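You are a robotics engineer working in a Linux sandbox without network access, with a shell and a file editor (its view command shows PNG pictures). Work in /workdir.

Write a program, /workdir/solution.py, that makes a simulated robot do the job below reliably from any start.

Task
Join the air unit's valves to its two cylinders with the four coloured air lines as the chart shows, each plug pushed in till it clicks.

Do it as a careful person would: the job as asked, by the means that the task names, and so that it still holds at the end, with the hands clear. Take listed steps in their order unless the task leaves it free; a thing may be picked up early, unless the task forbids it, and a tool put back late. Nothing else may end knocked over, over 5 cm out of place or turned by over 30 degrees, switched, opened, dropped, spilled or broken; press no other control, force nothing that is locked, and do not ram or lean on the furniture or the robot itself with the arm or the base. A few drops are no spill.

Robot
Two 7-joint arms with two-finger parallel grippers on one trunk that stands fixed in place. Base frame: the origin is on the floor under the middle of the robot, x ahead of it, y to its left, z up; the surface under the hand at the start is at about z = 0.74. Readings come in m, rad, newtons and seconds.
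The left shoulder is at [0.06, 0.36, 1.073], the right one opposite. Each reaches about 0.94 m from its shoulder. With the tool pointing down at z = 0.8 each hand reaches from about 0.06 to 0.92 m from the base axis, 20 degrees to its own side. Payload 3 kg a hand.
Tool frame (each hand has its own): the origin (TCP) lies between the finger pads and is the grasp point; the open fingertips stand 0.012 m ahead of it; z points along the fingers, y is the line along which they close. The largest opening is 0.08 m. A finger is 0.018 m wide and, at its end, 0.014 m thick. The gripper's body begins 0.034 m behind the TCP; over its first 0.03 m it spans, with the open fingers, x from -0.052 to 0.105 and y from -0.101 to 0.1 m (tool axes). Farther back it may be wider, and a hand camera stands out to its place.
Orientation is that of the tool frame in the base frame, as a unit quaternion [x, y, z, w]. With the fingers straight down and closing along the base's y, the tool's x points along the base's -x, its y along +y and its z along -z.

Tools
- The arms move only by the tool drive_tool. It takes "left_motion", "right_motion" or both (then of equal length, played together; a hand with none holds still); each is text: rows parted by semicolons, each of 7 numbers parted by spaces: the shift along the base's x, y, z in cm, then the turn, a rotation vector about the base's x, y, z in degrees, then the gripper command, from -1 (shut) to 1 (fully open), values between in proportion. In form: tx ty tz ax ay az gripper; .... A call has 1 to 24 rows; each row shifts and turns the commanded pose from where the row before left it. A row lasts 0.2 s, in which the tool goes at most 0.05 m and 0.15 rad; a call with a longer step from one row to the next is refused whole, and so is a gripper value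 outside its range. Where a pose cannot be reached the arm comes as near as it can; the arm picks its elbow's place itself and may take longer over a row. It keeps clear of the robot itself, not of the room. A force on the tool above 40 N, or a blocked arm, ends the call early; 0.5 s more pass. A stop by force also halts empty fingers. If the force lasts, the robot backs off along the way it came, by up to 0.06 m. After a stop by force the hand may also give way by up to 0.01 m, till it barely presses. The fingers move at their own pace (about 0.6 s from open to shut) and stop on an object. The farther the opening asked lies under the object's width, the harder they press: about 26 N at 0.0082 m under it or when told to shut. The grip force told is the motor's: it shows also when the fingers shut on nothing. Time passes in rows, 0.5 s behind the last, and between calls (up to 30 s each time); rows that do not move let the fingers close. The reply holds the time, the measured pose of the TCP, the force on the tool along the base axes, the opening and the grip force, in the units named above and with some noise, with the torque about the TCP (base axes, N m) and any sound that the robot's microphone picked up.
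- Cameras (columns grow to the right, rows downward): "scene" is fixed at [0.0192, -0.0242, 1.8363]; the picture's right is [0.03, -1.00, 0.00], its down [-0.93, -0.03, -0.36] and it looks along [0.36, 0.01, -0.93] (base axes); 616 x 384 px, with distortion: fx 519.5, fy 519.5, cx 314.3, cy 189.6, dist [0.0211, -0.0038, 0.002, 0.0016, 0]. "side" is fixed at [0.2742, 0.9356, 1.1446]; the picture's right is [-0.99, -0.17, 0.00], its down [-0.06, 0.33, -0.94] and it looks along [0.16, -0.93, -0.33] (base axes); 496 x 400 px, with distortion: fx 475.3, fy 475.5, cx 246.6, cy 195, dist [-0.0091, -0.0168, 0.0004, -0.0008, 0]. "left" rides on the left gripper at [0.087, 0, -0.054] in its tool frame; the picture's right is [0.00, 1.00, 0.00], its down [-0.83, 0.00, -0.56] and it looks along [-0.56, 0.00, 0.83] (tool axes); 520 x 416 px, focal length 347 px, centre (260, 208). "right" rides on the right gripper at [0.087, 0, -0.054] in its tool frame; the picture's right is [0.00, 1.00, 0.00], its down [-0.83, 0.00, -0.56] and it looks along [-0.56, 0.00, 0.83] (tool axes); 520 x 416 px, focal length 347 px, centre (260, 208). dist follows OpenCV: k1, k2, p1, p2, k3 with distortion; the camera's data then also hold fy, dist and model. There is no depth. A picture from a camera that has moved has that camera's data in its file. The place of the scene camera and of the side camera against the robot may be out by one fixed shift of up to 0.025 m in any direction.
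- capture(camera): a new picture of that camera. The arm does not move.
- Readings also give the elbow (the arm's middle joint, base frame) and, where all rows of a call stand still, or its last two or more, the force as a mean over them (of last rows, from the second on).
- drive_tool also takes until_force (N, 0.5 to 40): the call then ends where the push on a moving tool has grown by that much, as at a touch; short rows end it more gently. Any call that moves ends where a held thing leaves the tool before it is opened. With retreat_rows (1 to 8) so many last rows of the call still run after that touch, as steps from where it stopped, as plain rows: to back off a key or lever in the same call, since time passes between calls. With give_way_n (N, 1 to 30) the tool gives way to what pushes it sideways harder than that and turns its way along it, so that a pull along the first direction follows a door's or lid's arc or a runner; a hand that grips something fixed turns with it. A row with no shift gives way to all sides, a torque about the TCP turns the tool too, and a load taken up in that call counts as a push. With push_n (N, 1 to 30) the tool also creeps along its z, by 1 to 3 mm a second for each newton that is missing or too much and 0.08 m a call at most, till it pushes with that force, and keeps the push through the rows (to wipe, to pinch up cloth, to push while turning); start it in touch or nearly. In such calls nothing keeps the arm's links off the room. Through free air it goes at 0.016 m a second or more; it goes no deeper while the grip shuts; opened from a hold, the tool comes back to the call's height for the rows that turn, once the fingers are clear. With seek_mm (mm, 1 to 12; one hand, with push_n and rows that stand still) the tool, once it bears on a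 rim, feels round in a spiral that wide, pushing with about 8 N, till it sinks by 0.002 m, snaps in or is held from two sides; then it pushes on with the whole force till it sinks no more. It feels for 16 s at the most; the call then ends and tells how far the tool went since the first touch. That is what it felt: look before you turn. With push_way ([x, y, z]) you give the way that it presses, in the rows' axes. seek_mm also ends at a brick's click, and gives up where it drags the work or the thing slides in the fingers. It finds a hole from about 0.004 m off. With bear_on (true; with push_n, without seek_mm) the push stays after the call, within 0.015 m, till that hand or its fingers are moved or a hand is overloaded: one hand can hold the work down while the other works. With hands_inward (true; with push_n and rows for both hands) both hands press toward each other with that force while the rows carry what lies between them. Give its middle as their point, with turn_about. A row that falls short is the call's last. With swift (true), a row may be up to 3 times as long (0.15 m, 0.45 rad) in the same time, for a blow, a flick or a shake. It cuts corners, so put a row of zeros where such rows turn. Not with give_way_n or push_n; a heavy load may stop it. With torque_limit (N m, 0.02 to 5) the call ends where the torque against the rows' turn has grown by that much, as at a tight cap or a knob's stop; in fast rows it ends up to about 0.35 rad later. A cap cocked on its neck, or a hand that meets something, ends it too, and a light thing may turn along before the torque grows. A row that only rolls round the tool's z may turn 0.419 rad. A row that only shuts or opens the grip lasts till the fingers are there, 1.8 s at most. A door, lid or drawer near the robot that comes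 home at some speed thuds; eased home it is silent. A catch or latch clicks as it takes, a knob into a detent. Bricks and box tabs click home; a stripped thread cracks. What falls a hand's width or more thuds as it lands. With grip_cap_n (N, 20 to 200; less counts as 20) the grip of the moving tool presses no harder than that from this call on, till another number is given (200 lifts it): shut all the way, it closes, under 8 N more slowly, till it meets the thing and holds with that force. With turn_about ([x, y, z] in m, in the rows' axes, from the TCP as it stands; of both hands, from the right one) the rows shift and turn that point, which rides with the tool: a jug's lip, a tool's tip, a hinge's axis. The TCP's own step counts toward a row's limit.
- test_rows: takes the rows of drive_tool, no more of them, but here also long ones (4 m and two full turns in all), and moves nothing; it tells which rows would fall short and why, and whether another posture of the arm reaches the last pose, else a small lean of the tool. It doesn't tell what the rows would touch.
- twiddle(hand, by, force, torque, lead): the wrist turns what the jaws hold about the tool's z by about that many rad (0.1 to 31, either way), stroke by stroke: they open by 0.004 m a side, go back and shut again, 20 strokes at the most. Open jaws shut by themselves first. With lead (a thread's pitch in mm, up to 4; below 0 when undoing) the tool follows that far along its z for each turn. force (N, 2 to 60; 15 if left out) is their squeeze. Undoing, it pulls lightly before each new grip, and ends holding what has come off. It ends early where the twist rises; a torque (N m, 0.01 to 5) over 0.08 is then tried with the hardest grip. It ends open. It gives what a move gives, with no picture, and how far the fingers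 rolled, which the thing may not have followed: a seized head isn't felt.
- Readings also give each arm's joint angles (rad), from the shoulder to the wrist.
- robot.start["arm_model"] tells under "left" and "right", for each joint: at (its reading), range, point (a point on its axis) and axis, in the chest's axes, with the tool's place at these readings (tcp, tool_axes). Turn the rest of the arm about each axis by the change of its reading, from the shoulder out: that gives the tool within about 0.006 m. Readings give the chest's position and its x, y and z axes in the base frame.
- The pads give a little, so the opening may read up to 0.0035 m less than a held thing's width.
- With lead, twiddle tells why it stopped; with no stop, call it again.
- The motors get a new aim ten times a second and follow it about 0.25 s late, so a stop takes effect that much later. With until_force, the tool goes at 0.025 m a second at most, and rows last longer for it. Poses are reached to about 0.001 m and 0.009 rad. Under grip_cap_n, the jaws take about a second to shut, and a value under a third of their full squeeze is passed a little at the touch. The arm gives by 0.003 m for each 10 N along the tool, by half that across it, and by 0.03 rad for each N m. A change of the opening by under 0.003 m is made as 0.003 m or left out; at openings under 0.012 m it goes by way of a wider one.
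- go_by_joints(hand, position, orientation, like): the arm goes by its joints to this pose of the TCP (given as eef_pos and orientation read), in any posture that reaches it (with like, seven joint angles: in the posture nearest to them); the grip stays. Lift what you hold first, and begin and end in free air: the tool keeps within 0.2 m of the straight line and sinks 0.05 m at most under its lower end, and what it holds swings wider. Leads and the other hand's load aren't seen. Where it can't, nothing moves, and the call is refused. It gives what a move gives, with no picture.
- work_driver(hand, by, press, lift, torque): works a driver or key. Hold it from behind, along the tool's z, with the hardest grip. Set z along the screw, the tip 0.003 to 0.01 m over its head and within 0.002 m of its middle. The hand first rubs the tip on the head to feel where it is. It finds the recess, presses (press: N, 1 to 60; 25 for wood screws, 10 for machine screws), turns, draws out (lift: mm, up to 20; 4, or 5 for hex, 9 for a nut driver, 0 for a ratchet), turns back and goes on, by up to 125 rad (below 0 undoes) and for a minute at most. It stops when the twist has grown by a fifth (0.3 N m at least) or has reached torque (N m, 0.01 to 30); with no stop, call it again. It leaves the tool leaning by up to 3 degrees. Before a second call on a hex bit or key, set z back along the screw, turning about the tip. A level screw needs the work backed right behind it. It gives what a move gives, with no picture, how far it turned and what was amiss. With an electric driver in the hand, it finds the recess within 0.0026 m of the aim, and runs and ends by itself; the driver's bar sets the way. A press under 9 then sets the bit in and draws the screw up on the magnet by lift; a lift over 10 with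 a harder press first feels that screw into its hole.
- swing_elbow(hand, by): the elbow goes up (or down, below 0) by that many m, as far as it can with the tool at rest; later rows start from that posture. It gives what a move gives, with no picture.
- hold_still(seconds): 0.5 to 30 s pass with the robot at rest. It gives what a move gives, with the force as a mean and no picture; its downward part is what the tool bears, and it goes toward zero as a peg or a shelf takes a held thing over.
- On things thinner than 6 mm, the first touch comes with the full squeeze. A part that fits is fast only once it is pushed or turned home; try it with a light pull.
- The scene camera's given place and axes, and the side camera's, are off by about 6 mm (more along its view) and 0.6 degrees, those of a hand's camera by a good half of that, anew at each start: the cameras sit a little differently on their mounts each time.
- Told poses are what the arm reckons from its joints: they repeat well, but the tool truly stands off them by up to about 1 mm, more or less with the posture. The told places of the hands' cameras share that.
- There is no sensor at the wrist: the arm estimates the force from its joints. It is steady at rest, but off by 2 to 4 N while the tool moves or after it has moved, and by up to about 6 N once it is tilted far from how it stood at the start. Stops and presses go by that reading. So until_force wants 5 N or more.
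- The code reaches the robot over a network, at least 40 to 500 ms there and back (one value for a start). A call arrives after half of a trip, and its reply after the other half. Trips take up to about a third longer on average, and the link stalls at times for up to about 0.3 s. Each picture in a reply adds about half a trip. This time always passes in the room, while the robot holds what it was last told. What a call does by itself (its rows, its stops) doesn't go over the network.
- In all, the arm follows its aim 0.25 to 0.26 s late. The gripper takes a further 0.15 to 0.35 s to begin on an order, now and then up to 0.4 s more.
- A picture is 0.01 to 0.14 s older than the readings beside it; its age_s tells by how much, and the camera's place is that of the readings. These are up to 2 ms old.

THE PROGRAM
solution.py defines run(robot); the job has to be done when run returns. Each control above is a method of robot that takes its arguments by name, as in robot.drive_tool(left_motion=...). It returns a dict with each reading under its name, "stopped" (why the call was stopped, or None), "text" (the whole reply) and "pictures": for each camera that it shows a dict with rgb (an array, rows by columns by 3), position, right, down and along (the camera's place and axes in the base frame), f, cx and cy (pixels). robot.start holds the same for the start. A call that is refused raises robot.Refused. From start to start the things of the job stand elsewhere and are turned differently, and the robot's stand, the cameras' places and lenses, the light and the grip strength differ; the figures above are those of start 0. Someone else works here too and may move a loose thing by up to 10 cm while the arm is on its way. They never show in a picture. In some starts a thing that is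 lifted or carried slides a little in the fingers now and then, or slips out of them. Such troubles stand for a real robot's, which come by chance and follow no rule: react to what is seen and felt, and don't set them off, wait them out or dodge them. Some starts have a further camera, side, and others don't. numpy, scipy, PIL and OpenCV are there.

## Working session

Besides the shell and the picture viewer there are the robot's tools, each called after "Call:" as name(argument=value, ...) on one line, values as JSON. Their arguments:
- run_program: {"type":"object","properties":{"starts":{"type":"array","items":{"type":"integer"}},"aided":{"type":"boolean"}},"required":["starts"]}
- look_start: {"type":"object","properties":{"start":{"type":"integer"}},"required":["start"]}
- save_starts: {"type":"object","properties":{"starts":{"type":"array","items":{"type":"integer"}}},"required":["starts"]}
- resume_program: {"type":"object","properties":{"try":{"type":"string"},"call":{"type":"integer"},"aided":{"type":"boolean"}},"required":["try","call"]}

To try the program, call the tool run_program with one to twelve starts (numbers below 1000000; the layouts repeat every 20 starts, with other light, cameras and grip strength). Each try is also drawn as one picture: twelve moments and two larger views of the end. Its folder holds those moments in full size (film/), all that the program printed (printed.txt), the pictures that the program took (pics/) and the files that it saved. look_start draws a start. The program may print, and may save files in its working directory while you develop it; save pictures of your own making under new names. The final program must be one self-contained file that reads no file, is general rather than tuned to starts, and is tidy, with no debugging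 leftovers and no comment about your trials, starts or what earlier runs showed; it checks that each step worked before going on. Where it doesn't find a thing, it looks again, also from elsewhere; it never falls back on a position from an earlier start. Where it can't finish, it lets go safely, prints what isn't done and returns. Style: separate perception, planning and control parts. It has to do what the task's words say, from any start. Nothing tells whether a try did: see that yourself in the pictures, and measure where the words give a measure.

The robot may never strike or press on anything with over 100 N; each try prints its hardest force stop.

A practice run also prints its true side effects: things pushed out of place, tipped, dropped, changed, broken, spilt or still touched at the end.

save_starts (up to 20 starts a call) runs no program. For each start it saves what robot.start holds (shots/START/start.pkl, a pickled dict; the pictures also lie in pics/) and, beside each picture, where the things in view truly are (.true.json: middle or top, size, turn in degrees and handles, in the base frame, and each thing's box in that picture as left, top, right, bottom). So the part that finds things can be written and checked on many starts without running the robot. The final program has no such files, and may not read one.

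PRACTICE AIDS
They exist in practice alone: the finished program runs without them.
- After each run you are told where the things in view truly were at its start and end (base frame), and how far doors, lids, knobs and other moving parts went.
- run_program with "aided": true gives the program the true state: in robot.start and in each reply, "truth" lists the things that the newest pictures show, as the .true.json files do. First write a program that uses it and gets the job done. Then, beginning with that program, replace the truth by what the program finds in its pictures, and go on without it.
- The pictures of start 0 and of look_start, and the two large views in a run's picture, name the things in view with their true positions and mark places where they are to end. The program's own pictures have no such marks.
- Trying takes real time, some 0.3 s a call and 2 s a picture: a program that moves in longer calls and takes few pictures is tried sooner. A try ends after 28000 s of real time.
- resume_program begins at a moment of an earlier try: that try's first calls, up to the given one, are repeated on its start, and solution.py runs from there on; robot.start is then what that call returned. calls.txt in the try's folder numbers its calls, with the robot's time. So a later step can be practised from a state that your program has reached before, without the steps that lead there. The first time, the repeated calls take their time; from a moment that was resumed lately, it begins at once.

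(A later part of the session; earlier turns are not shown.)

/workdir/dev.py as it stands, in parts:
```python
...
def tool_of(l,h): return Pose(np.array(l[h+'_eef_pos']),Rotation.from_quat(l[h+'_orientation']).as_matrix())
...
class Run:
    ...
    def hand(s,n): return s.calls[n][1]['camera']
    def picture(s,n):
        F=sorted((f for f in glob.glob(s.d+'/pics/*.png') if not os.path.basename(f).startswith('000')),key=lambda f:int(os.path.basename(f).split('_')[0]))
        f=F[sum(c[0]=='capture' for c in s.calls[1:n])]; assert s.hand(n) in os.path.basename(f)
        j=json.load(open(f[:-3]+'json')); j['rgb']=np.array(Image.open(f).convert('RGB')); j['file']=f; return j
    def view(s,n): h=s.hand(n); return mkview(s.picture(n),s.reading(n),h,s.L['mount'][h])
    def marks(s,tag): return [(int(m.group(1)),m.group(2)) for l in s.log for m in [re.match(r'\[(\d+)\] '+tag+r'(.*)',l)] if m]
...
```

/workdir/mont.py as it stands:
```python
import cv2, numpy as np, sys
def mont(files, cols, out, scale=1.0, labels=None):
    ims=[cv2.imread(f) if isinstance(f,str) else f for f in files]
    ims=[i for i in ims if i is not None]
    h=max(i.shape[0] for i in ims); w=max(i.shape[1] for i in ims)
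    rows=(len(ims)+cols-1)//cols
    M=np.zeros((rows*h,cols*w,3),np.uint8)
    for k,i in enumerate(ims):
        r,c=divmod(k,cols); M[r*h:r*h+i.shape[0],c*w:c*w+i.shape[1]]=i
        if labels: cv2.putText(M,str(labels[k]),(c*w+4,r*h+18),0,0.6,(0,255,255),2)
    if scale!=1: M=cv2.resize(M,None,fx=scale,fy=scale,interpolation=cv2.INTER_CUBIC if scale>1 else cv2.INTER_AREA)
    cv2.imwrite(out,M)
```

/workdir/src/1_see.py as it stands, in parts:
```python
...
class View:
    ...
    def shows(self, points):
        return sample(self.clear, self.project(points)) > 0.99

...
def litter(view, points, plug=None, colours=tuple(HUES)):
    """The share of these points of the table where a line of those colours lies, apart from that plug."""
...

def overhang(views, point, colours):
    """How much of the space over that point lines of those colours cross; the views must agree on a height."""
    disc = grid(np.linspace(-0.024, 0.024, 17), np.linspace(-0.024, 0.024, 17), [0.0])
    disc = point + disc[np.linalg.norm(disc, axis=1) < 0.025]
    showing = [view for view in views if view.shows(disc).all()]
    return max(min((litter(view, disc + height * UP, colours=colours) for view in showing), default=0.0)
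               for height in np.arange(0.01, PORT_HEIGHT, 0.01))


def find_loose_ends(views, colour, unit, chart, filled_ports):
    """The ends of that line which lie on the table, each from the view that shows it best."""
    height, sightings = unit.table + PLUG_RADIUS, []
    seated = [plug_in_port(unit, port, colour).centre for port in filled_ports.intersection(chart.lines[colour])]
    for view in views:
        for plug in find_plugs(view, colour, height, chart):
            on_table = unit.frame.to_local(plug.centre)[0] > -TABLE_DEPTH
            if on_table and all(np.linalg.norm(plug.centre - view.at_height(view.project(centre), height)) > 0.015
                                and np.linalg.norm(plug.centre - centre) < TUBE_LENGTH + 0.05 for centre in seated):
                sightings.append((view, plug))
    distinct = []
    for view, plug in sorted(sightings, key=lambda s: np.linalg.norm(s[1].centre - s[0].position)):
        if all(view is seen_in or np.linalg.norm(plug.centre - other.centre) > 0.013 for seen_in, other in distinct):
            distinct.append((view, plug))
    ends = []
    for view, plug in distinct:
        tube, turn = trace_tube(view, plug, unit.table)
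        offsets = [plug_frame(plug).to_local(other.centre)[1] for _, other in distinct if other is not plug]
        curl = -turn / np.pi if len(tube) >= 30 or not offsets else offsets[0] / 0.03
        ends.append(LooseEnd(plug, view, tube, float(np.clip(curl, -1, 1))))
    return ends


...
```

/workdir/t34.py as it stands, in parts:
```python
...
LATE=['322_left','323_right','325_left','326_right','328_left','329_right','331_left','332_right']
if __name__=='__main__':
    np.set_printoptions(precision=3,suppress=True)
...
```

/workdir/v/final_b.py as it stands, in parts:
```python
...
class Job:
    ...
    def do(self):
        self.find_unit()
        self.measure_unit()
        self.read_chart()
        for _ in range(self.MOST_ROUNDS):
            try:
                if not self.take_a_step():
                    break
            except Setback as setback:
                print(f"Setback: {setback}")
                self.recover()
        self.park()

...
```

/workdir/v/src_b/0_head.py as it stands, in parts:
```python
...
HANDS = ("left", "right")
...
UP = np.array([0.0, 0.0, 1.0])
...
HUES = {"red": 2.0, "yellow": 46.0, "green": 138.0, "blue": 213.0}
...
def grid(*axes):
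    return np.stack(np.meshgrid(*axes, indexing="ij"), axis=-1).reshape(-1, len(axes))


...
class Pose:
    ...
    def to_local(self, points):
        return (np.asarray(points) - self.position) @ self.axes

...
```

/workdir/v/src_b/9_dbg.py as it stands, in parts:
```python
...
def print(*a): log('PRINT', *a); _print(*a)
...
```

```bash
cd /workdir; md5sum solution.py v/final_b.py; ls -d runs/042_*; cat pm.py; for s in 402; do grep -E "PRINT|grasp|down|pinch|spot|clinging|turned|STOP" runs/042_start$s/log.txt | sed 's/np.int64//g; s/Setback: //' | cut -c1-150 | sed -n 1,110p; done
```

```text
0db32a9e8a5640421a1087c1120926a4  solution.py
bfc407e57bb9ec44a0cdab0f1461b9b9  v/final_b.py
runs/042_start400
runs/042_start401
runs/042_start402
runs/042_start403
runs/042_start404
runs/042_start405
runs/042_start406
runs/042_start407
runs/042_start408
runs/042_start409
runs/042_start410
runs/042_start411
import sys; sys.path.insert(0,'/workdir')
from dev import *
from mont import mont
R=Run(sys.argv[1]); ns=[int(a) for a in sys.argv[2].split(',')]
ims=[];L=[]
for n in ns:
    while R.calls[n][0]!='capture': n-=1
    ims.append(R.picture(n)['file']); L.append(f'{n} {R.hand(n)}')
mont(ims,int(sys.argv[3]) if len(sys.argv)>3 else 3,'/workdir/v/m.png',float(sys.argv[4]) if len(sys.argv)>4 else 1.0,L)
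[15] grasp blue moved [ 2.5 -0.4] skew 0 lean 6 open 0.026 cost 0.0 clear 0.0289 overhang 0.0
[18] down False [ 0.4 -0.4  0.4]
[41] grasp blue moved [-0.8  0.4] skew 0 lean 6 open 0.026 cost 0.0 clear 0.0334 overhang 0.0
[44] down False [ 0.3 -0.8 -0.9]
[63] grasp green moved [ 3.4 -1.4] skew 0 lean 6 open 0.026 cost 0.0 clear 0.0464 overhang 0.0
[66] down False [-0.   0.5 -0. ]
[68] PRINT FORCED DROP green [-0.065 -0.371  0.223]
[70] PRINT the right hand ended 0.072 m short (forced drop)
[85] grasp red moved [0.5 1.3] skew 0 lean 6 open 0.026 cost 0.0 clear 0.0785 overhang 0.0
[88] down False [ 0.3 -0.2  0.2]
[91] PRINT FORCED DROP red [0.06  0.415 0.326]
[93] PRINT the left hand ended 0.019 m short (forced drop)
[107] grasp green moved [ 3.6 -1.8] skew 0 lean 6 open 0.026 cost 0.0 clear 0.0861 overhang 0.0
[110] down False [-0.   0.8 -0.1]
[133] grasp green moved [ 2.4 -0.7] skew 0 lean 6 open 0.026 cost 0.0 clear 0.04 overhang 0.0
[136] down False [0.3 0.8 0.6]
[155] grasp red moved [-0.8  2.8] skew 0 lean 6 open 0.026 cost 0.0 clear 0.0344 overhang 0.0
[158] down False [-0.7  0.2  0.3]
[181] grasp red moved [-0.5 -0. ] skew 0 lean 6 open 0.026 cost 0.0 clear 0.0202 overhang 0.0
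[184] down False [-0.1  0.1  0.2]
[203] grasp yellow moved [0.4 1.4] skew 36 lean 6 open 0.042 cost 1.46 clear 0.0093 overhang 0.0
[205] down True [ 0.6  0.7 12.2]
[205] PRINT the hand met something on its way down to the yellow line
[216] grasp yellow moved [0.1 0.9] skew 36 lean 6 open 0.042 cost 0.99 clear 0.0093 overhang 0.0
[219] down True [ 1.3 -0.2  7.7]
[219] PRINT the hand met something on its way down to the yellow line
[229] grasp yellow moved [-0.1  0.6] skew -36 lean 6 open 0.037 cost 2.49 clear 0.0078 overhang 0.0
[231] down True [ 0.2  0.1 11.8]
[231] PRINT the hand met something on its way down to the yellow line
[241] grasp yellow moved [-0.2  1.2] skew -36 lean 17 open 0.042 cost 2.96 clear 0.0028 overhang 0.0
[243] down True [ 0.6  0.  11.4]
[243] PRINT the hand met something on its way down to the yellow line
[253] grasp yellow moved [-0.6  1.5] skew -12 lean 6 open 0.025 cost 1.58 clear 0.0122 overhang 0.0
[255] down True [ 0.1 -0.  10. ]
[255] PRINT the hand met something on its way down to the yellow line
[266] grasp yellow moved [-0.6  1.2] skew -12 lean 6 open 0.025 cost 1.55 clear 0.0115 overhang 0.0
[268] down True [ 0.2 -0.1 10.2]
[268] PRINT the hand met something on its way down to the yellow line
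[278] grasp yellow moved [-0.2  1.2] skew -36 lean 17 open 0.042 cost 2.5 clear 0.0015 overhang 0.0
[280] down True [ 0.3 -0.5  7.3]
[280] PRINT the hand met something on its way down to the yellow line
[294] spot yellow [-0.026  0.303  0.002] [-0.025  0.303  0.002]
[298] down False [-0.   0.1  0.2]
[299] pinch yellow [-0.025  0.303  0.013] 152 [-0.165  0.144  0.016] -122 rest 0.066 opening 0.0024
[315] spot yellow [-0.152  0.198  0.002] [-0.153  0.2    0.003]
[319] down False [-0.8 -0.6  0.1]
[320] pinch yellow [-0.153  0.2    0.013] 35 [-0.154  0.171  0.016] 50 rest 0.038 opening 0.0027
[332] grasp yellow moved [-0.3  0.8] skew -36 lean 6 open 0.042 cost 4.28 clear 0.0406 overhang 0.0
[334] down True [ 0.4 -0.4  7.2]
[334] PRINT the hand met something on its way down to the yellow line
[345] grasp yellow moved [-0.2  0.9] skew -36 lean 17 open 0.042 cost 3.6 clear 0.0141 overhang 0.0
[347] down True [-0.4 -0.3  4.9]
[347] PRINT the hand met something on its way down to the yellow line
[358] grasp yellow moved [-0.3  0.6] skew -24 lean 6 open 0.035 cost 3.53 clear 0.0322 overhang 0.0
[360] down True [ 0.5 -1.4  9.3]
[360] PRINT the hand met something on its way down to the yellow line
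[370] grasp yellow moved [0.2 0.9] skew -36 lean 17 open 0.042 cost 3.63 clear 0.0137 overhang 0.005
[372] down True [0.1 0.  6.4]
[372] PRINT the hand met something on its way down to the yellow line
[384] grasp yellow moved [-0.2  0.5] skew -36 lean 17 open 0.042 cost 3.9 clear 0.0128 overhang 0.016
[387] down False [ 0.5 -0.1  1.7]
[388] PRINT the fingers are 0.0259 m apart, which is not a plug's width
[404] grasp yellow moved [-0.6  0.8] skew -36 lean 6 open 0.042 cost 4.81 clear 0.0334 overhang 0.0
[406] down True [-0.6  1.4 10.8]
[406] PRINT the hand met something on its way down to the yellow line
[422] spot yellow [-0.164  0.179  0.002] [-0.165  0.181  0.002]
[426] down False [0.1 0.4 0. ]
[427] pinch yellow [-0.165  0.181  0.013] 25 [-0.165  0.155  0.016] 58 rest 0.066 opening 0.0027
[439] grasp yellow moved [-0.5  1.1] skew -144 lean 6 open 0.042 cost 1.97 clear 0.0027 overhang 0.0
[442] down False [-1.  -0.7 -1.4]
[443] PRINT the fingers are 0.0178 m apart, which is not a plug's width
[459] grasp yellow moved [-0.   1.4] skew 0 lean 17 open 0.026 cost 1.3 clear 0.0078 overhang 0.0
[461] down True [0.1 0.7 7.1]
[461] PRINT the hand met something on its way down to the yellow line
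[472] grasp yellow moved [-0.5  1.6] skew 0 lean 17 open 0.026 cost 1.14 clear 0.0068 overhang 0.0
[475] down True [0.8 0.7 5.6]
[475] PRINT the hand met something on its way down to the yellow line
[487] grasp yellow moved [-1.3  1. ] skew 0 lean 17 open 0.026 cost 1.22 clear 0.0075 overhang 0.0
[490] down True [0.5 1.1 7.3]
[490] PRINT the hand met something on its way down to the yellow line
[501] grasp yellow moved [-0.4  1.1] skew 156 lean 6 open 0.03 cost 0.73 clear 0.0168 overhang 0.0
[503] down True [-0.2 -0.2 10.7]
[503] PRINT the hand met something on its way down to the yellow line
[515] grasp yellow moved [-0.6  1.4] skew 0 lean 17 open 0.026 cost 1.22 clear 0.0071 overhang 0.0
[517] down True [0.6 0.2 6.8]
[517] PRINT the hand met something on its way down to the yellow line
[528] grasp yellow moved [-1.4  0.8] skew 0 lean 17 open 0.026 cost 1.56 clear 0.0087 overhang 0.0
[530] down True [ 0.1  0.8 11.9]
[530] PRINT the hand met something on its way down to the yellow line
[543] spot yellow [-0.184  0.161  0.002] [-0.184  0.162  0.002]
[547] down False [ 0.2  0.1 -0.3]
[548] pinch yellow [-0.184  0.162  0.013] -143 [-0.158  0.136  0.016] -108 rest 0.094 opening 0.0027
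[561] grasp yellow moved [0.  0.2] skew -180 lean 6 open 0.026 cost 0.0 clear 0.0199 overhang 0.0
[564] down True [-0.   0.8  4.7]
[564] PRINT the hand met something on its way down to the yellow line
[576] grasp yellow moved [0.6 0. ] skew 180 lean 6 open 0.026 cost 0.0 clear 0.0215 overhang 0.0
[579] down False [0.6 0.1 0.2]
[596] spot yellow [-0.182  0.176  0.002] [-0.183  0.176  0.005]
[600] down False [ 0.1  0.5 -0.2]
[601] pinch yellow [-0.183  0.176  0.013] -115 [-0.154  0.177  0.016] -130 rest 0.038 opening 0.003
[614] grasp yellow moved [-1.   1.4] skew 144 lean 6 open 0.042 cost 0.79 clear 0.0098 overhang 0.0
[617] down False [-0.1 -0.8 -0.2]
[633] grasp yellow moved [ 0.5 -0.2] skew -180 lean 6 open 0.026 cost 0.0 clear 0.0253 overhang 0.0
[636] down False [-0.  -0.2  0.7]
[646]     STOP stopped in row 7 (left hand): the force on the tool passed its limit at 48 N (the readings are from after the stop) (hand on the other 
[646] PRINT the left hand ended 0.047 m short (stopped in row 7 (left hand): the force on the tool passed its limit at 48 N (the readings are from aft
[656] grasp yellow moved [0.1 1.2] skew 0 lean 6 open 0.026 cost 0.0 clear 0.0381 overhang 0.0
[659] down False [ 0.3 -0.5  0.4]
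[682] grasp yellow moved [2.1 0. ] skew -24 lean 6 open 0.035 cost 1.69 clear 0.0296 overhang 0.056
[685] down False [ 0.2 -0.   1.3]
```

```bash
cd /workdir; cat > crop.py <<'EOF'
"""crop.py run:call ... : hover pictures cropped round the middle"""
import sys; sys.path.insert(0,'/workdir')
from dev import *
from mont import mont
ims=[];L=[];RS={}
for a in sys.argv[2:]:
    r,n=a.split(':'); n=int(n); R=RS.setdefault(r,None) or Run(r); RS[r]=R
    while R.calls[n][0]!='capture': n-=1
    im=cv2.imread(R.picture(n)['file']); ims.append(cv2.resize(im[60:330,125:395],None,fx=1.15,fy=1.15)); L.append(f'{r[-3:]} {n}')
mont(ims,int(sys.argv[1]),'/workdir/v/m.png',1.0,L)
EOF
for s in 400 404 405 406 407 408 411; do echo == $s; grep -E -B3 "met something|not a plug|not where" runs/042_start$s/log.txt | grep -E "grasp|down [TF]|apart|not where" | sed 's/np.int64//g; s/PRINT Setback: //; s/moved \[[^]]*\]//; s/, which is not.*//' | cut -c1-100 | paste -s -d' ' | sed 's/ \(\[[0-9]*\] grasp\)/\n\1/g'; done
```

```text
== 400
[185] grasp green  skew 36 lean 17 open 0.042 cost 3.79 clear 0.0046 overhang 0.0 [188] down False [ 0.2 -0.3 -0.9] [189] the fingers are 0.0260 m apart
[205] grasp green  skew -24 lean 6 open 0.03 cost 2.87 clear 0.0046 overhang 0.0 [207] down True [ 0.3 -0.  10.6]
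[217] grasp green  skew -36 lean 6 open 0.037 cost 2.72 clear 0.0123 overhang 0.0 [219] down True [ 0.3 -0.2 10.2]
[229] grasp green  skew -36 lean 6 open 0.037 cost 2.71 clear 0.0123 overhang 0.0 [231] down True [-0.1  0.3 10.3]
[241] grasp green  skew 0 lean 17 open 0.021 cost 1.95 clear 0.003 overhang 0.0 [244] down True [-0.7  0.9  3.9]
== 404
[240] grasp yellow  skew -36 lean 6 open 0.042 cost 2.32 clear 0.0247 overhang 0.0 [243] down False [-0.1  0.1 -1.2] [244] the fingers are 0.0179 m apart
[261] grasp yellow  skew -36 lean 6 open 0.042 cost 0.79 clear 0.0232 overhang 0.0 [264] down False [0.4 0.5 0.3] [265] the fingers are 0.0179 m apart
== 405
[232] grasp red  skew 12 lean 6 open 0.025 cost 1.26 clear 0.0055 overhang 0.0 [234] down True [ 0.4 -0.2  6.7]
[263] grasp red  skew -12 lean 6 open 0.025 cost 0.84 clear 0.0191 overhang 0.0 [266] down True [-0.3  0.1  6.1]
[276] grasp red  skew 36 lean 17 open 0.042 cost 2.37 clear 0.0404 overhang 0.0 [279] down False [0.8 0.2 0.3] [280] the fingers are 0.0167 m apart
== 406
[180] grasp green  skew -36 lean 6 open 0.042 cost 1.43 clear 0.0674 overhang 0.0 [183] down True [0.9 0.7 4.3]
[193] grasp green  skew -36 lean 6 open 0.042 cost 1.41 clear 0.0649 overhang 0.0 [196] down False [-0.2 -0.   0.1] [197] the fingers are 0.0175 m apart
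== 407
[211] grasp yellow  skew 36 lean 6 open 0.042 cost 1.76 clear 0.0174 overhang 0.0 [213] down True [ 1.6  0.3 12.3]
[223] grasp yellow  skew 36 lean 6 open 0.042 cost 1.57 clear 0.0192 overhang 0.0 [225] down True [ 0.5  0.8 11.5]
[235] grasp yellow  skew 36 lean 6 open 0.042 cost 1.6 clear 0.0192 overhang 0.0 [238] down True [ 2.5 -0.5  8.1]
[248] grasp yellow  skew 24 lean 6 open 0.03 cost 1.22 clear 0.0372 overhang 0.0 [250] down True [ 0.3 -0.2  8.7]
[283] grasp yellow  skew 12 lean 6 open 0.03 cost 2.66 clear 0.0137 overhang 0.074 [286] down True [ 0.8 -0.   4.9]
== 408
[185] grasp yellow  skew 36 lean 17 open 0.042 cost 2.89 clear 0.0728 overhang 0.0 [188] down False [-0.5  1.1 -0.8] [189] the fingers are 0.0183 m apart
[206] grasp yellow  skew 36 lean 6 open 0.042 cost 0.95 clear 0.0699 overhang 0.001 [209] down False [ 0.8  0.2 -0.3] [210] the fingers are 0.0183 m apart
== 411
[105] grasp yellow  skew 0 lean 6 open 0.021 cost 3.32 clear 0.0114 overhang 0.045 [107] down True [ 0.  -0.3  5.9]
[117] grasp yellow  skew 0 lean 6 open 0.021 cost 2.77 clear 0.0113 overhang 0.057 [119] down True [0.3 0.5 8.5]
[129] grasp yellow  skew -36 lean 17 open 0.042 cost 3.86 clear 0.0068 overhang 0.014 [132] down False [-0.3  0.2  0.8] [133] the fingers are 0.0179 m apart
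[220] grasp yellow  skew -24 lean 6 open 0.035 cost 0.97 clear 0.0079 overhang 0.0 [223] down True [1.2 0.9 5.8] [233] from close by, the yellow plug is not where it can be taken [243] from close by, the yellow plug is not where it can be taken [253] from close by, the yellow plug is not where it can be taken
```

```bash
cd /workdir; python3 crop.py 6 042_start402:203 042_start402:253 042_start402:332 042_start402:384 042_start402:459 042_start402:561 042_start400:185 042_start400:217 042_start404:240 042_start405:232 042_start405:276 042_start406:180 042_start407:211 042_start407:248 042_start408:185 042_start411:105 042_start411:220 042_start411:233
```

```text
(no output)
```

View /workdir/v/m.png

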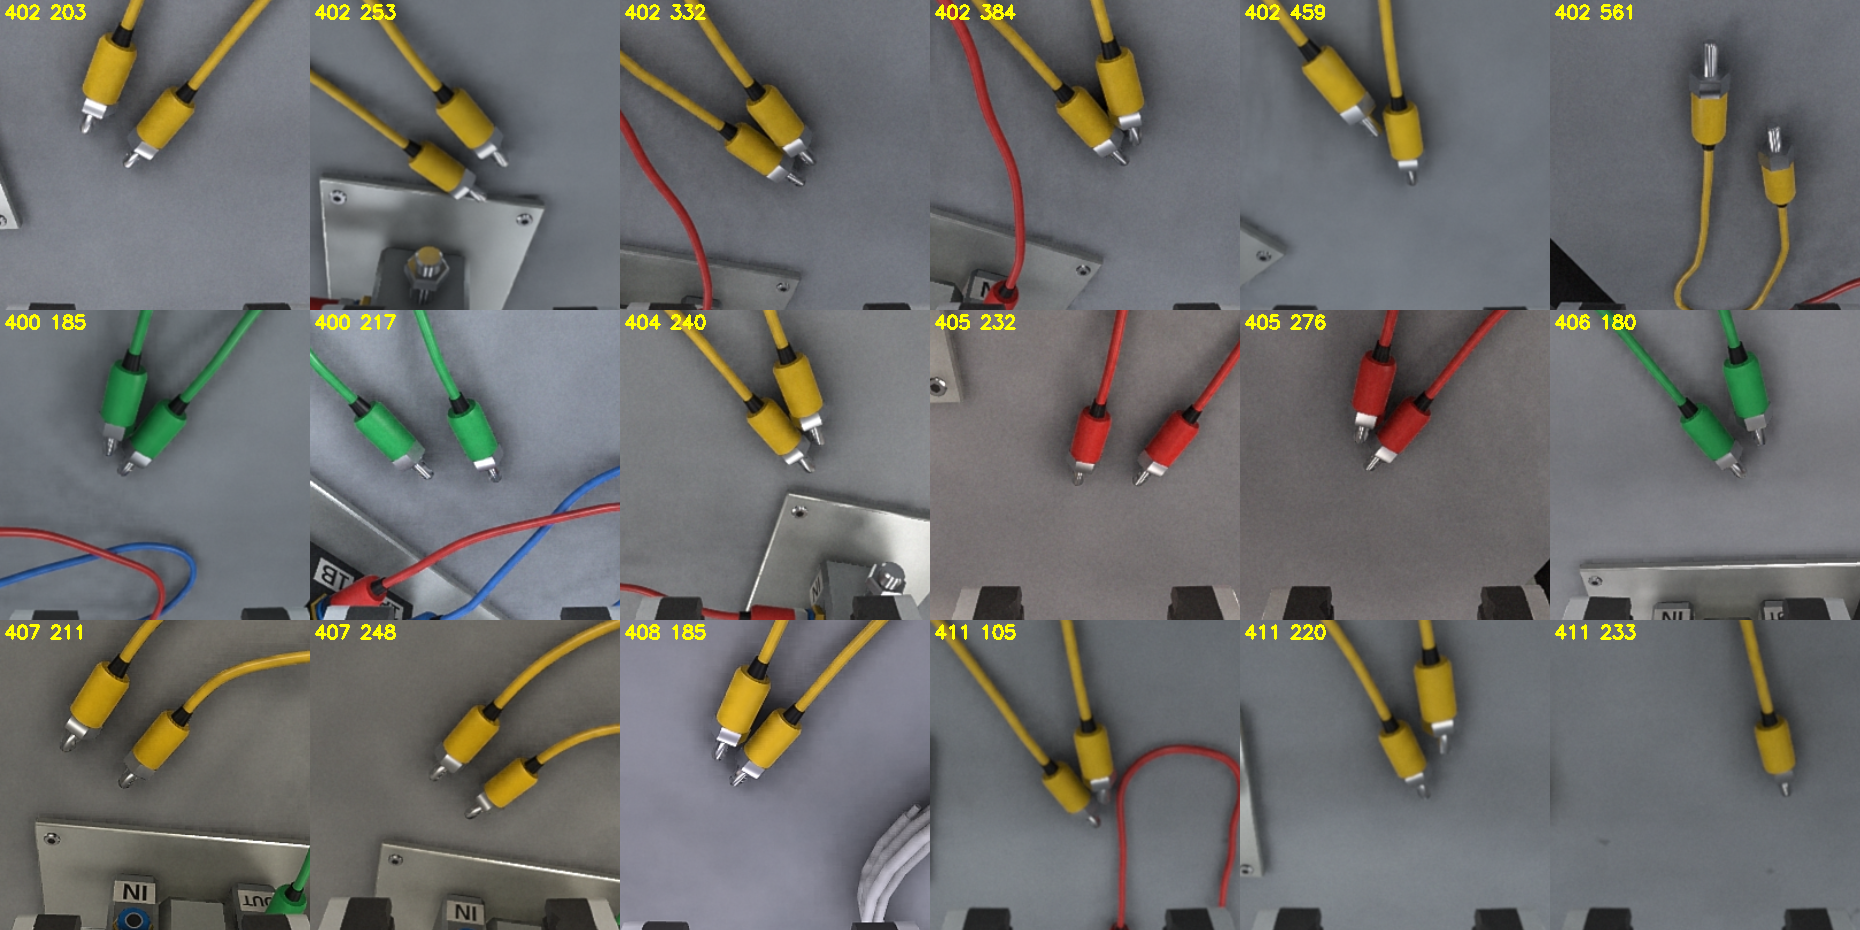

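```bash
cd /workdir; cat > cl.py <<'EOF'
import sys; sys.path.insert(0,'/workdir')
from dev import *
np.set_printoptions(precision=3,suppress=True,linewidth=200)
R=Run(sys.argv[1])
for n in range(int(sys.argv[2]),int(sys.argv[3])+1):
    name,k,o=R.calls[n]
    if name=='capture': print(n,'capture',k['camera']); continue
    s=f"{n} {name[:5]} {[a for a in k if not a.endswith('motion')] or ''}"
    for h in HANDS:
        if h+'_motion' in k or k.get('hand')==h:
            t=tool_of(o,h); s+=f" {h[0]} {R.unit.frame.to_local(t.position)} {np.degrees(t.heading):.0f} o{o[h+'_opening']:.3f} F{np.round(o[h+'_contact_force']).astype(int)}"
            if len(sys.argv)>4: s+=f" E{np.array(o[h+'_elbow']).round(2)}"
    print(s,'STOP' if o['stopped'] else '',[l for l in o['text'].splitlines() if l.startswith('heard')] or '')
EOF
python3 cl.py 042_start402 636 648 E; echo; grep -n -A22 "^\[283\] grasp" runs/042_start407/log.txt | grep -v gap | cut -c1-170 | sed 's/np.int64//g'; grep -B6 -A3 "56 N" runs/042_start407/log.txt | cut -c1-150 | sed 's/np.int64//g'
```

```text
636 drive ['until_force'] r [-0.124  0.235  0.016] -161 o0.026 F[0 0 0] E[ 0.29 -0.22  1.25]  
637 drive  r [-0.124  0.235  0.016] -161 o0.013 F[0 0 0] E[ 0.29 -0.22  1.25]  
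638 drive  r [-0.13   0.23   0.038] -161 o0.013 F[-2  0  0] E[ 0.29 -0.23  1.27]  
639 drive ['until_force'] r [-0.13   0.23   0.018] -161 o0.013 F[ 0  0 -1] E[ 0.29 -0.22  1.26]  
640 drive  r [-0.13   0.23   0.018] -161 o0.024 F[ 0  1 -1] E[ 0.29 -0.22  1.26]  
641 drive ['until_force'] r [-0.13   0.231  0.09 ] -161 o0.024 F[0 0 0] E[ 0.27 -0.25  1.3 ]  
642 drive  r [-0.13   0.231  0.09 ] -161 o0.080 F[-2  2 -1] E[ 0.27 -0.25  1.3 ]  
643 drive ['until_force'] r [-0.13   0.231  0.21 ] -161 o0.080 F[-1  1  0] E[ 0.21 -0.28  1.35]  
644 drive ['until_force'] r [-0.13   0.231  0.33 ] -161 o0.080 F[-1 -1  0] E[ 0.14 -0.3   1.38]  
645 drive ['until_force'] r [-0.129  0.23   0.37 ] -161 o0.080 F[ 0  0 -2] E[ 0.11 -0.29  1.39]  
646 drive  l [-0.133  0.326  0.385] 3 o0.080 F[ 1  2 -2] E[-0.08  0.48  1.34] r [-0.134  0.13   0.374] 164 o0.080 F[ 0 -3  0] E[-0.06 -0.28  1.36] STOP 
647 drive  l [-0.119  0.52   0.371] -0 o0.080 F[ 2 -3 -2] E[-0.15  0.49  1.29]  
648 drive  r [-0.12  -0.521  0.369] -0 o0.080 F[0 1 0] E[ 0.06 -0.23  1.37]  

144:[283] grasp yellow moved [ 0.8 -1.6] skew 12 lean 6 open 0.03 cost 2.66 clear 0.0137 overhang 0.074
145-[286] down True [ 0.8 -0.   4.9]
146-[286] PRINT Setback: the hand met something on its way down to the yellow line
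153-[294] ends {'yellow': [(-0.081, -0.025, 24), (-0.052, -0.044, -7)]}
154-[294] moves [('yellow', 'right', False, 7, 6.2), ('yellow', 'right', False, 7, 6.7), ('yellow', 'right', False, 7, 7.2), ('yellow', 'right', False, 4, 5.7)]
155-[296] grasp yellow moved [ 0.1 -0.1] skew 0 lean 17 open 0.026 cost 4.1 clear 0.0045 overhang 0.017
156-[299] down False [-0.2 -0.2  0.4]
157-[301]     STOP stopped in row 11 (right hand): the force on the tool passed its limit at 56 N (the readings are from after the stop); the commanded pose is now the me
158-[301] PRINT Setback: the right hand ended 0.125 m short (stopped in row 11 (right hand): the force on the tool passed its limit at 56 N (the readings are from after t
159-[307] clinging [ 4.2 -0.4 -0.6] [-0.156 -0.019  0.084] -2
160-[309] turned [ 0.9 -1.1  1.1] [-0.059 -0.019  0.111] 90 False
[291] gap 5 [1.1]
[291] gap 6 [0.8]
[294] ends {'yellow': [(-0.081, -0.025, 24), (-0.052, -0.044, -7)]}
[294] moves [('yellow', 'right', False, 7, 6.2), ('yellow', 'right', False, 7, 6.7), ('yellow', 'right', False, 7, 7.2), ('yellow', 'right', False, 4,
[296] grasp yellow moved [ 0.1 -0.1] skew 0 lean 17 open 0.026 cost 4.1 clear 0.0045 overhang 0.017
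[299] down False [-0.2 -0.2  0.4]
[301]     STOP stopped in row 11 (right hand): the force on the tool passed its limit at 56 N (the readings are from after the stop); the commanded po
[301] PRINT Setback: the right hand ended 0.125 m short (stopped in row 11 (right hand): the force on the tool passed its limit at 56 N (the readings 
[307] clinging [ 4.2 -0.4 -0.6] [-0.156 -0.019  0.084] -2
[309] turned [ 0.9 -1.1  1.1] [-0.059 -0.019  0.111] 90 False
[317] gap 0 [1.1]
```

```bash
cd /workdir; python3 cl.py 042_start407 299 312; python3 pm.py 042_start407 293,296,318 3 1.0; grep -h "grasp" runs/042_*/log.txt | awk '{print $NF}' | sort -n | uniq -c | tr '\n' ';'; grep -c clinging runs/042_*/log.txt | tr '\n' ' '
```

```text
299 drive ['until_force'] r [-0.054 -0.044  0.017] -7 o0.026 F[ 1 -1  2]  
300 drive  r [-0.054 -0.043  0.017] -7 o0.013 F[ 1 -1  2]  
301 drive  r [-0.061 -0.048  0.17 ] -2 o0.013 F[  1   0 -12] STOP 
302 drive  r [-0.157 -0.021  0.039] -2 o0.013 F[ 9 -6  1]  
303 drive ['until_force'] r [-0.157 -0.019  0.019] -3 o0.013 F[13 -8  4]  
304 drive  r [-0.154 -0.021  0.019] -2 o0.024 F[ 2 -2  2]  
305 drive ['until_force'] r [-0.158 -0.019  0.025] -3 o0.024 F[ 3 -2  0] STOP 
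306 drive  r [-0.156 -0.019  0.026] -3 o0.079 F[0 0 0]  
307 drive ['until_force'] r [-0.156 -0.019  0.084] -2 o0.079 F[ 4  0 -1] STOP 
308 drive ['until_force'] r [-0.064 -0.017  0.11 ] -3 o0.079 F[-1  0  0]  
309 drive ['until_force'] r [-0.059 -0.019  0.111] 90 o0.079 F[ 1 -1  1]  
310 drive ['until_force'] r [-0.101 -0.019  0.206] 90 o0.079 F[-1 -1  0]  
311 drive ['until_force'] r [-0.1   -0.019  0.325] 90 o0.079 F[0 0 0]  
312 drive ['until_force'] r [-0.1   -0.019  0.37 ] 90 o0.079 F[ 0 -1  0]  
    164 0.0;      3 0.001;      1 0.005;      1 0.014;      1 0.016;      1 0.017;      1 0.045;      1 0.055;      3 0.056;      1 0.057;      1 0.074;      1 0.088;      1 0.096;      1 0.128;runs/042_start400/log.txt:0 runs/042_start401/log.txt:0 runs/042_start402/log.txt:0 runs/042_start403/log.txt:0 runs/042_start404/log.txt:1 runs/042_start405/log.txt:0 runs/042_start406/log.txt:0 runs/042_start407/log.txt:1 runs/042_start408/log.txt:0 runs/042_start409/log.txt:0 runs/042_start410/log.txt:0 runs/042_start411/log.txt:1 
```

View /workdir/v/m.png

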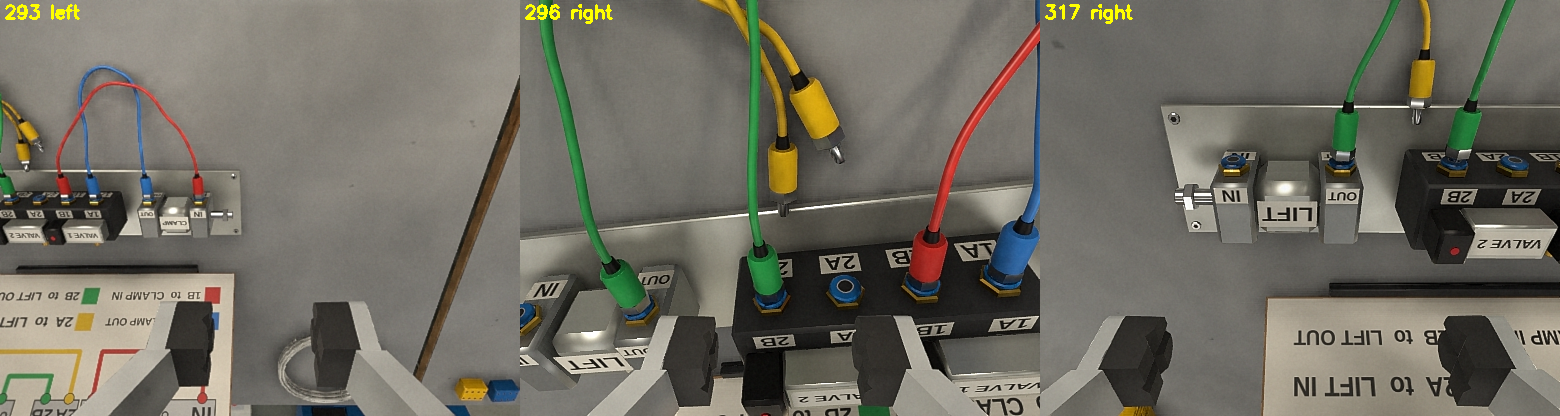

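```bash
cd /workdir; python3 - <<'EOF'
s = open('src/1_see.py').read()
a = s.index('def overhang('); b = s.index('def find_loose_ends(')
s = s[:a] + '''def overhang(views, point, colours):
    """How much of the space over that point lines of those colours cross, at a height on which the views agree."""
    disc = grid(np.linspace(-0.021, 0.021, 15), np.linspace(-0.021, 0.021, 15), [0.0])
    disc = point + disc[np.linalg.norm(disc, axis=1) < 0.022]
    shares = [[litter(view, layer, colours=colours) for view in views if view.shows(layer).all()]
              for layer in disc + np.outer(np.arange(0.014, 0.07, 0.007), UP)[:, None]]
    return max(min(seen, default=0.0) for seen in shares)


''' + s[b:]
open('src/1_see.py', 'w').write(s)
EOF
cat > t35.py <<'EOF'
from dev import *
import sys
from multiprocessing import Pool
def lookouts(R,n):
    E=[m for m,_ in R.marks('ends') if m<n]; last=[E[-1]]
    for m in E[-2::-1]:
        if last[-1]-m<=5: last.append(m)
        else: break
    out=[]
    for m in last[::-1]:
        while R.calls[m][0]!='capture': m-=1
        out+=[R.view(m-1),R.view(m)]
    return out
def one(d):
    R=Run(d); G=R.marks('grasp'); out=[]
    for (n,t),(nn,_) in zip(G,G[1:]+[(10**6,'')]):
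        col=t.split()[0]; h=R.hand(n); dn=[m for m,_ in R.marks('down') if m>n][0]; p=tool_of(R.calls[dn][2],h).position.copy(); p[2]=R.unit.table+0.007
        V=lookouts(R,n); others=[c for c in HUES if c!=col]
        o=overhang(V,p,others); o2=overhang(V+[R.view(n)],p,others)
        ev=[re.sub(r'.*(clinging|STOP|FORCED|met|apart|slid).*',r'\1',l) for l in R.log if n<int(l[1:l.index(']')])<min(nn,n+22) and re.search('clinging|STOP|FORCED|met |apart|slid',l)]
        if o>0.005 or 'clinging' in ev: out.append(f"{d[-3:]} {n} {col} {R.unit.frame.to_local(p)[:2].round(3)} views {len(V)} {o:.3f} {o2:.3f} {ev}")
    return out,len(G)
if __name__=='__main__':
    with Pool(4) as P: res=P.map(one,sorted(glob.glob(sys.argv[1])))
    for o,_ in res: print(*o,sep='\n') if o else 0
    print(sum(n for _,n in res))
EOF
time python3 t35.py 'runs/042_*'; grep -B4 -A2 clinging runs/042_start404/log.txt runs/042_start411/log.txt -h | cut -c1-140 | sed 's/np.int64//g'
```

```text
400 241 green [-0.101 -0.003] views 2 0.009 0.165 ['met']
400 256 green [-0.1   -0.004] views 2 0.005 0.169 []
401 86 yellow [-0.023  0.35 ] views 2 0.087 0.077 []
402 345 yellow [-0.111  0.202] views 2 0.056 0.009 ['met']
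402 370 yellow [-0.109  0.202] views 2 0.071 0.025 ['met']
402 384 yellow [-0.107  0.2  ] views 2 0.072 0.038 ['apart']
402 682 yellow [-0.138 -0.044] views 2 0.043 0.043 []
404 210 red [-0.07   0.145] views 2 0.099 0.097 ['clinging']
406 15 blue [-0.072 -0.304] views 2 0.031 0.031 []
407 283 yellow [-0.09  -0.077] views 2 0.088 0.056 ['met']
407 296 yellow [-0.054 -0.044] views 2 0.089 0.089 ['STOP', 'clinging']
407 323 yellow [-0.155 -0.02 ] views 2 0.088 0.000 []
407 349 yellow [-0.043 -0.127] views 2 0.194 0.194 ['slid']
408 275 yellow [-0.08  -0.018] views 2 0.099 0.099 []
409 182 red [-0.075  0.094] views 2 0.094 0.067 []
410 232 green [-0.049 -0.026] views 2 0.143 0.138 []
411 105 yellow [-0.039  0.319] views 2 0.059 0.059 ['met']
411 117 yellow [-0.038  0.322] views 2 0.069 0.069 ['met']
411 129 yellow [-0.013  0.317] views 2 0.025 0.025 ['apart']
411 384 blue [-0.098  0.178] views 2 0.098 0.091 ['clinging']
181
[216] held (array([1.2, 0. , 2.5]), 1.0)
[218] touch [-4.7 -0.5 -1. ] 0 True
[219]     heard: snap
[219] pushed 22 [ 1.2 -0.3 -0.9] 1
[223] clinging [-1.8 -2.  -8.3] [-0.012  0.196  0.143] -1
[225] turned [ 0.4  1.3 -1.6] [-0.06   0.1    0.111] -90 False
[230] gap 0 [0.8]
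--
[390] held (array([-0.6,  0. , -0.9]), -0.5)
[392] touch [-14.4   0.6   0.6] 0 True
[393]     heard: snap
[393] pushed 22 [-3.4  0.9  1.6] 1
[397] clinging [-2.5  1.4 -4. ] [-0.022  0.129  0.102] 0
[399] turned [-0.7  0.9 -0.8] [-0.06   0.099  0.111] -90 False
[404] gap 0 [-0.1]
real	0m8.950s
user	0m16.132s
sys	0m0.955s
```

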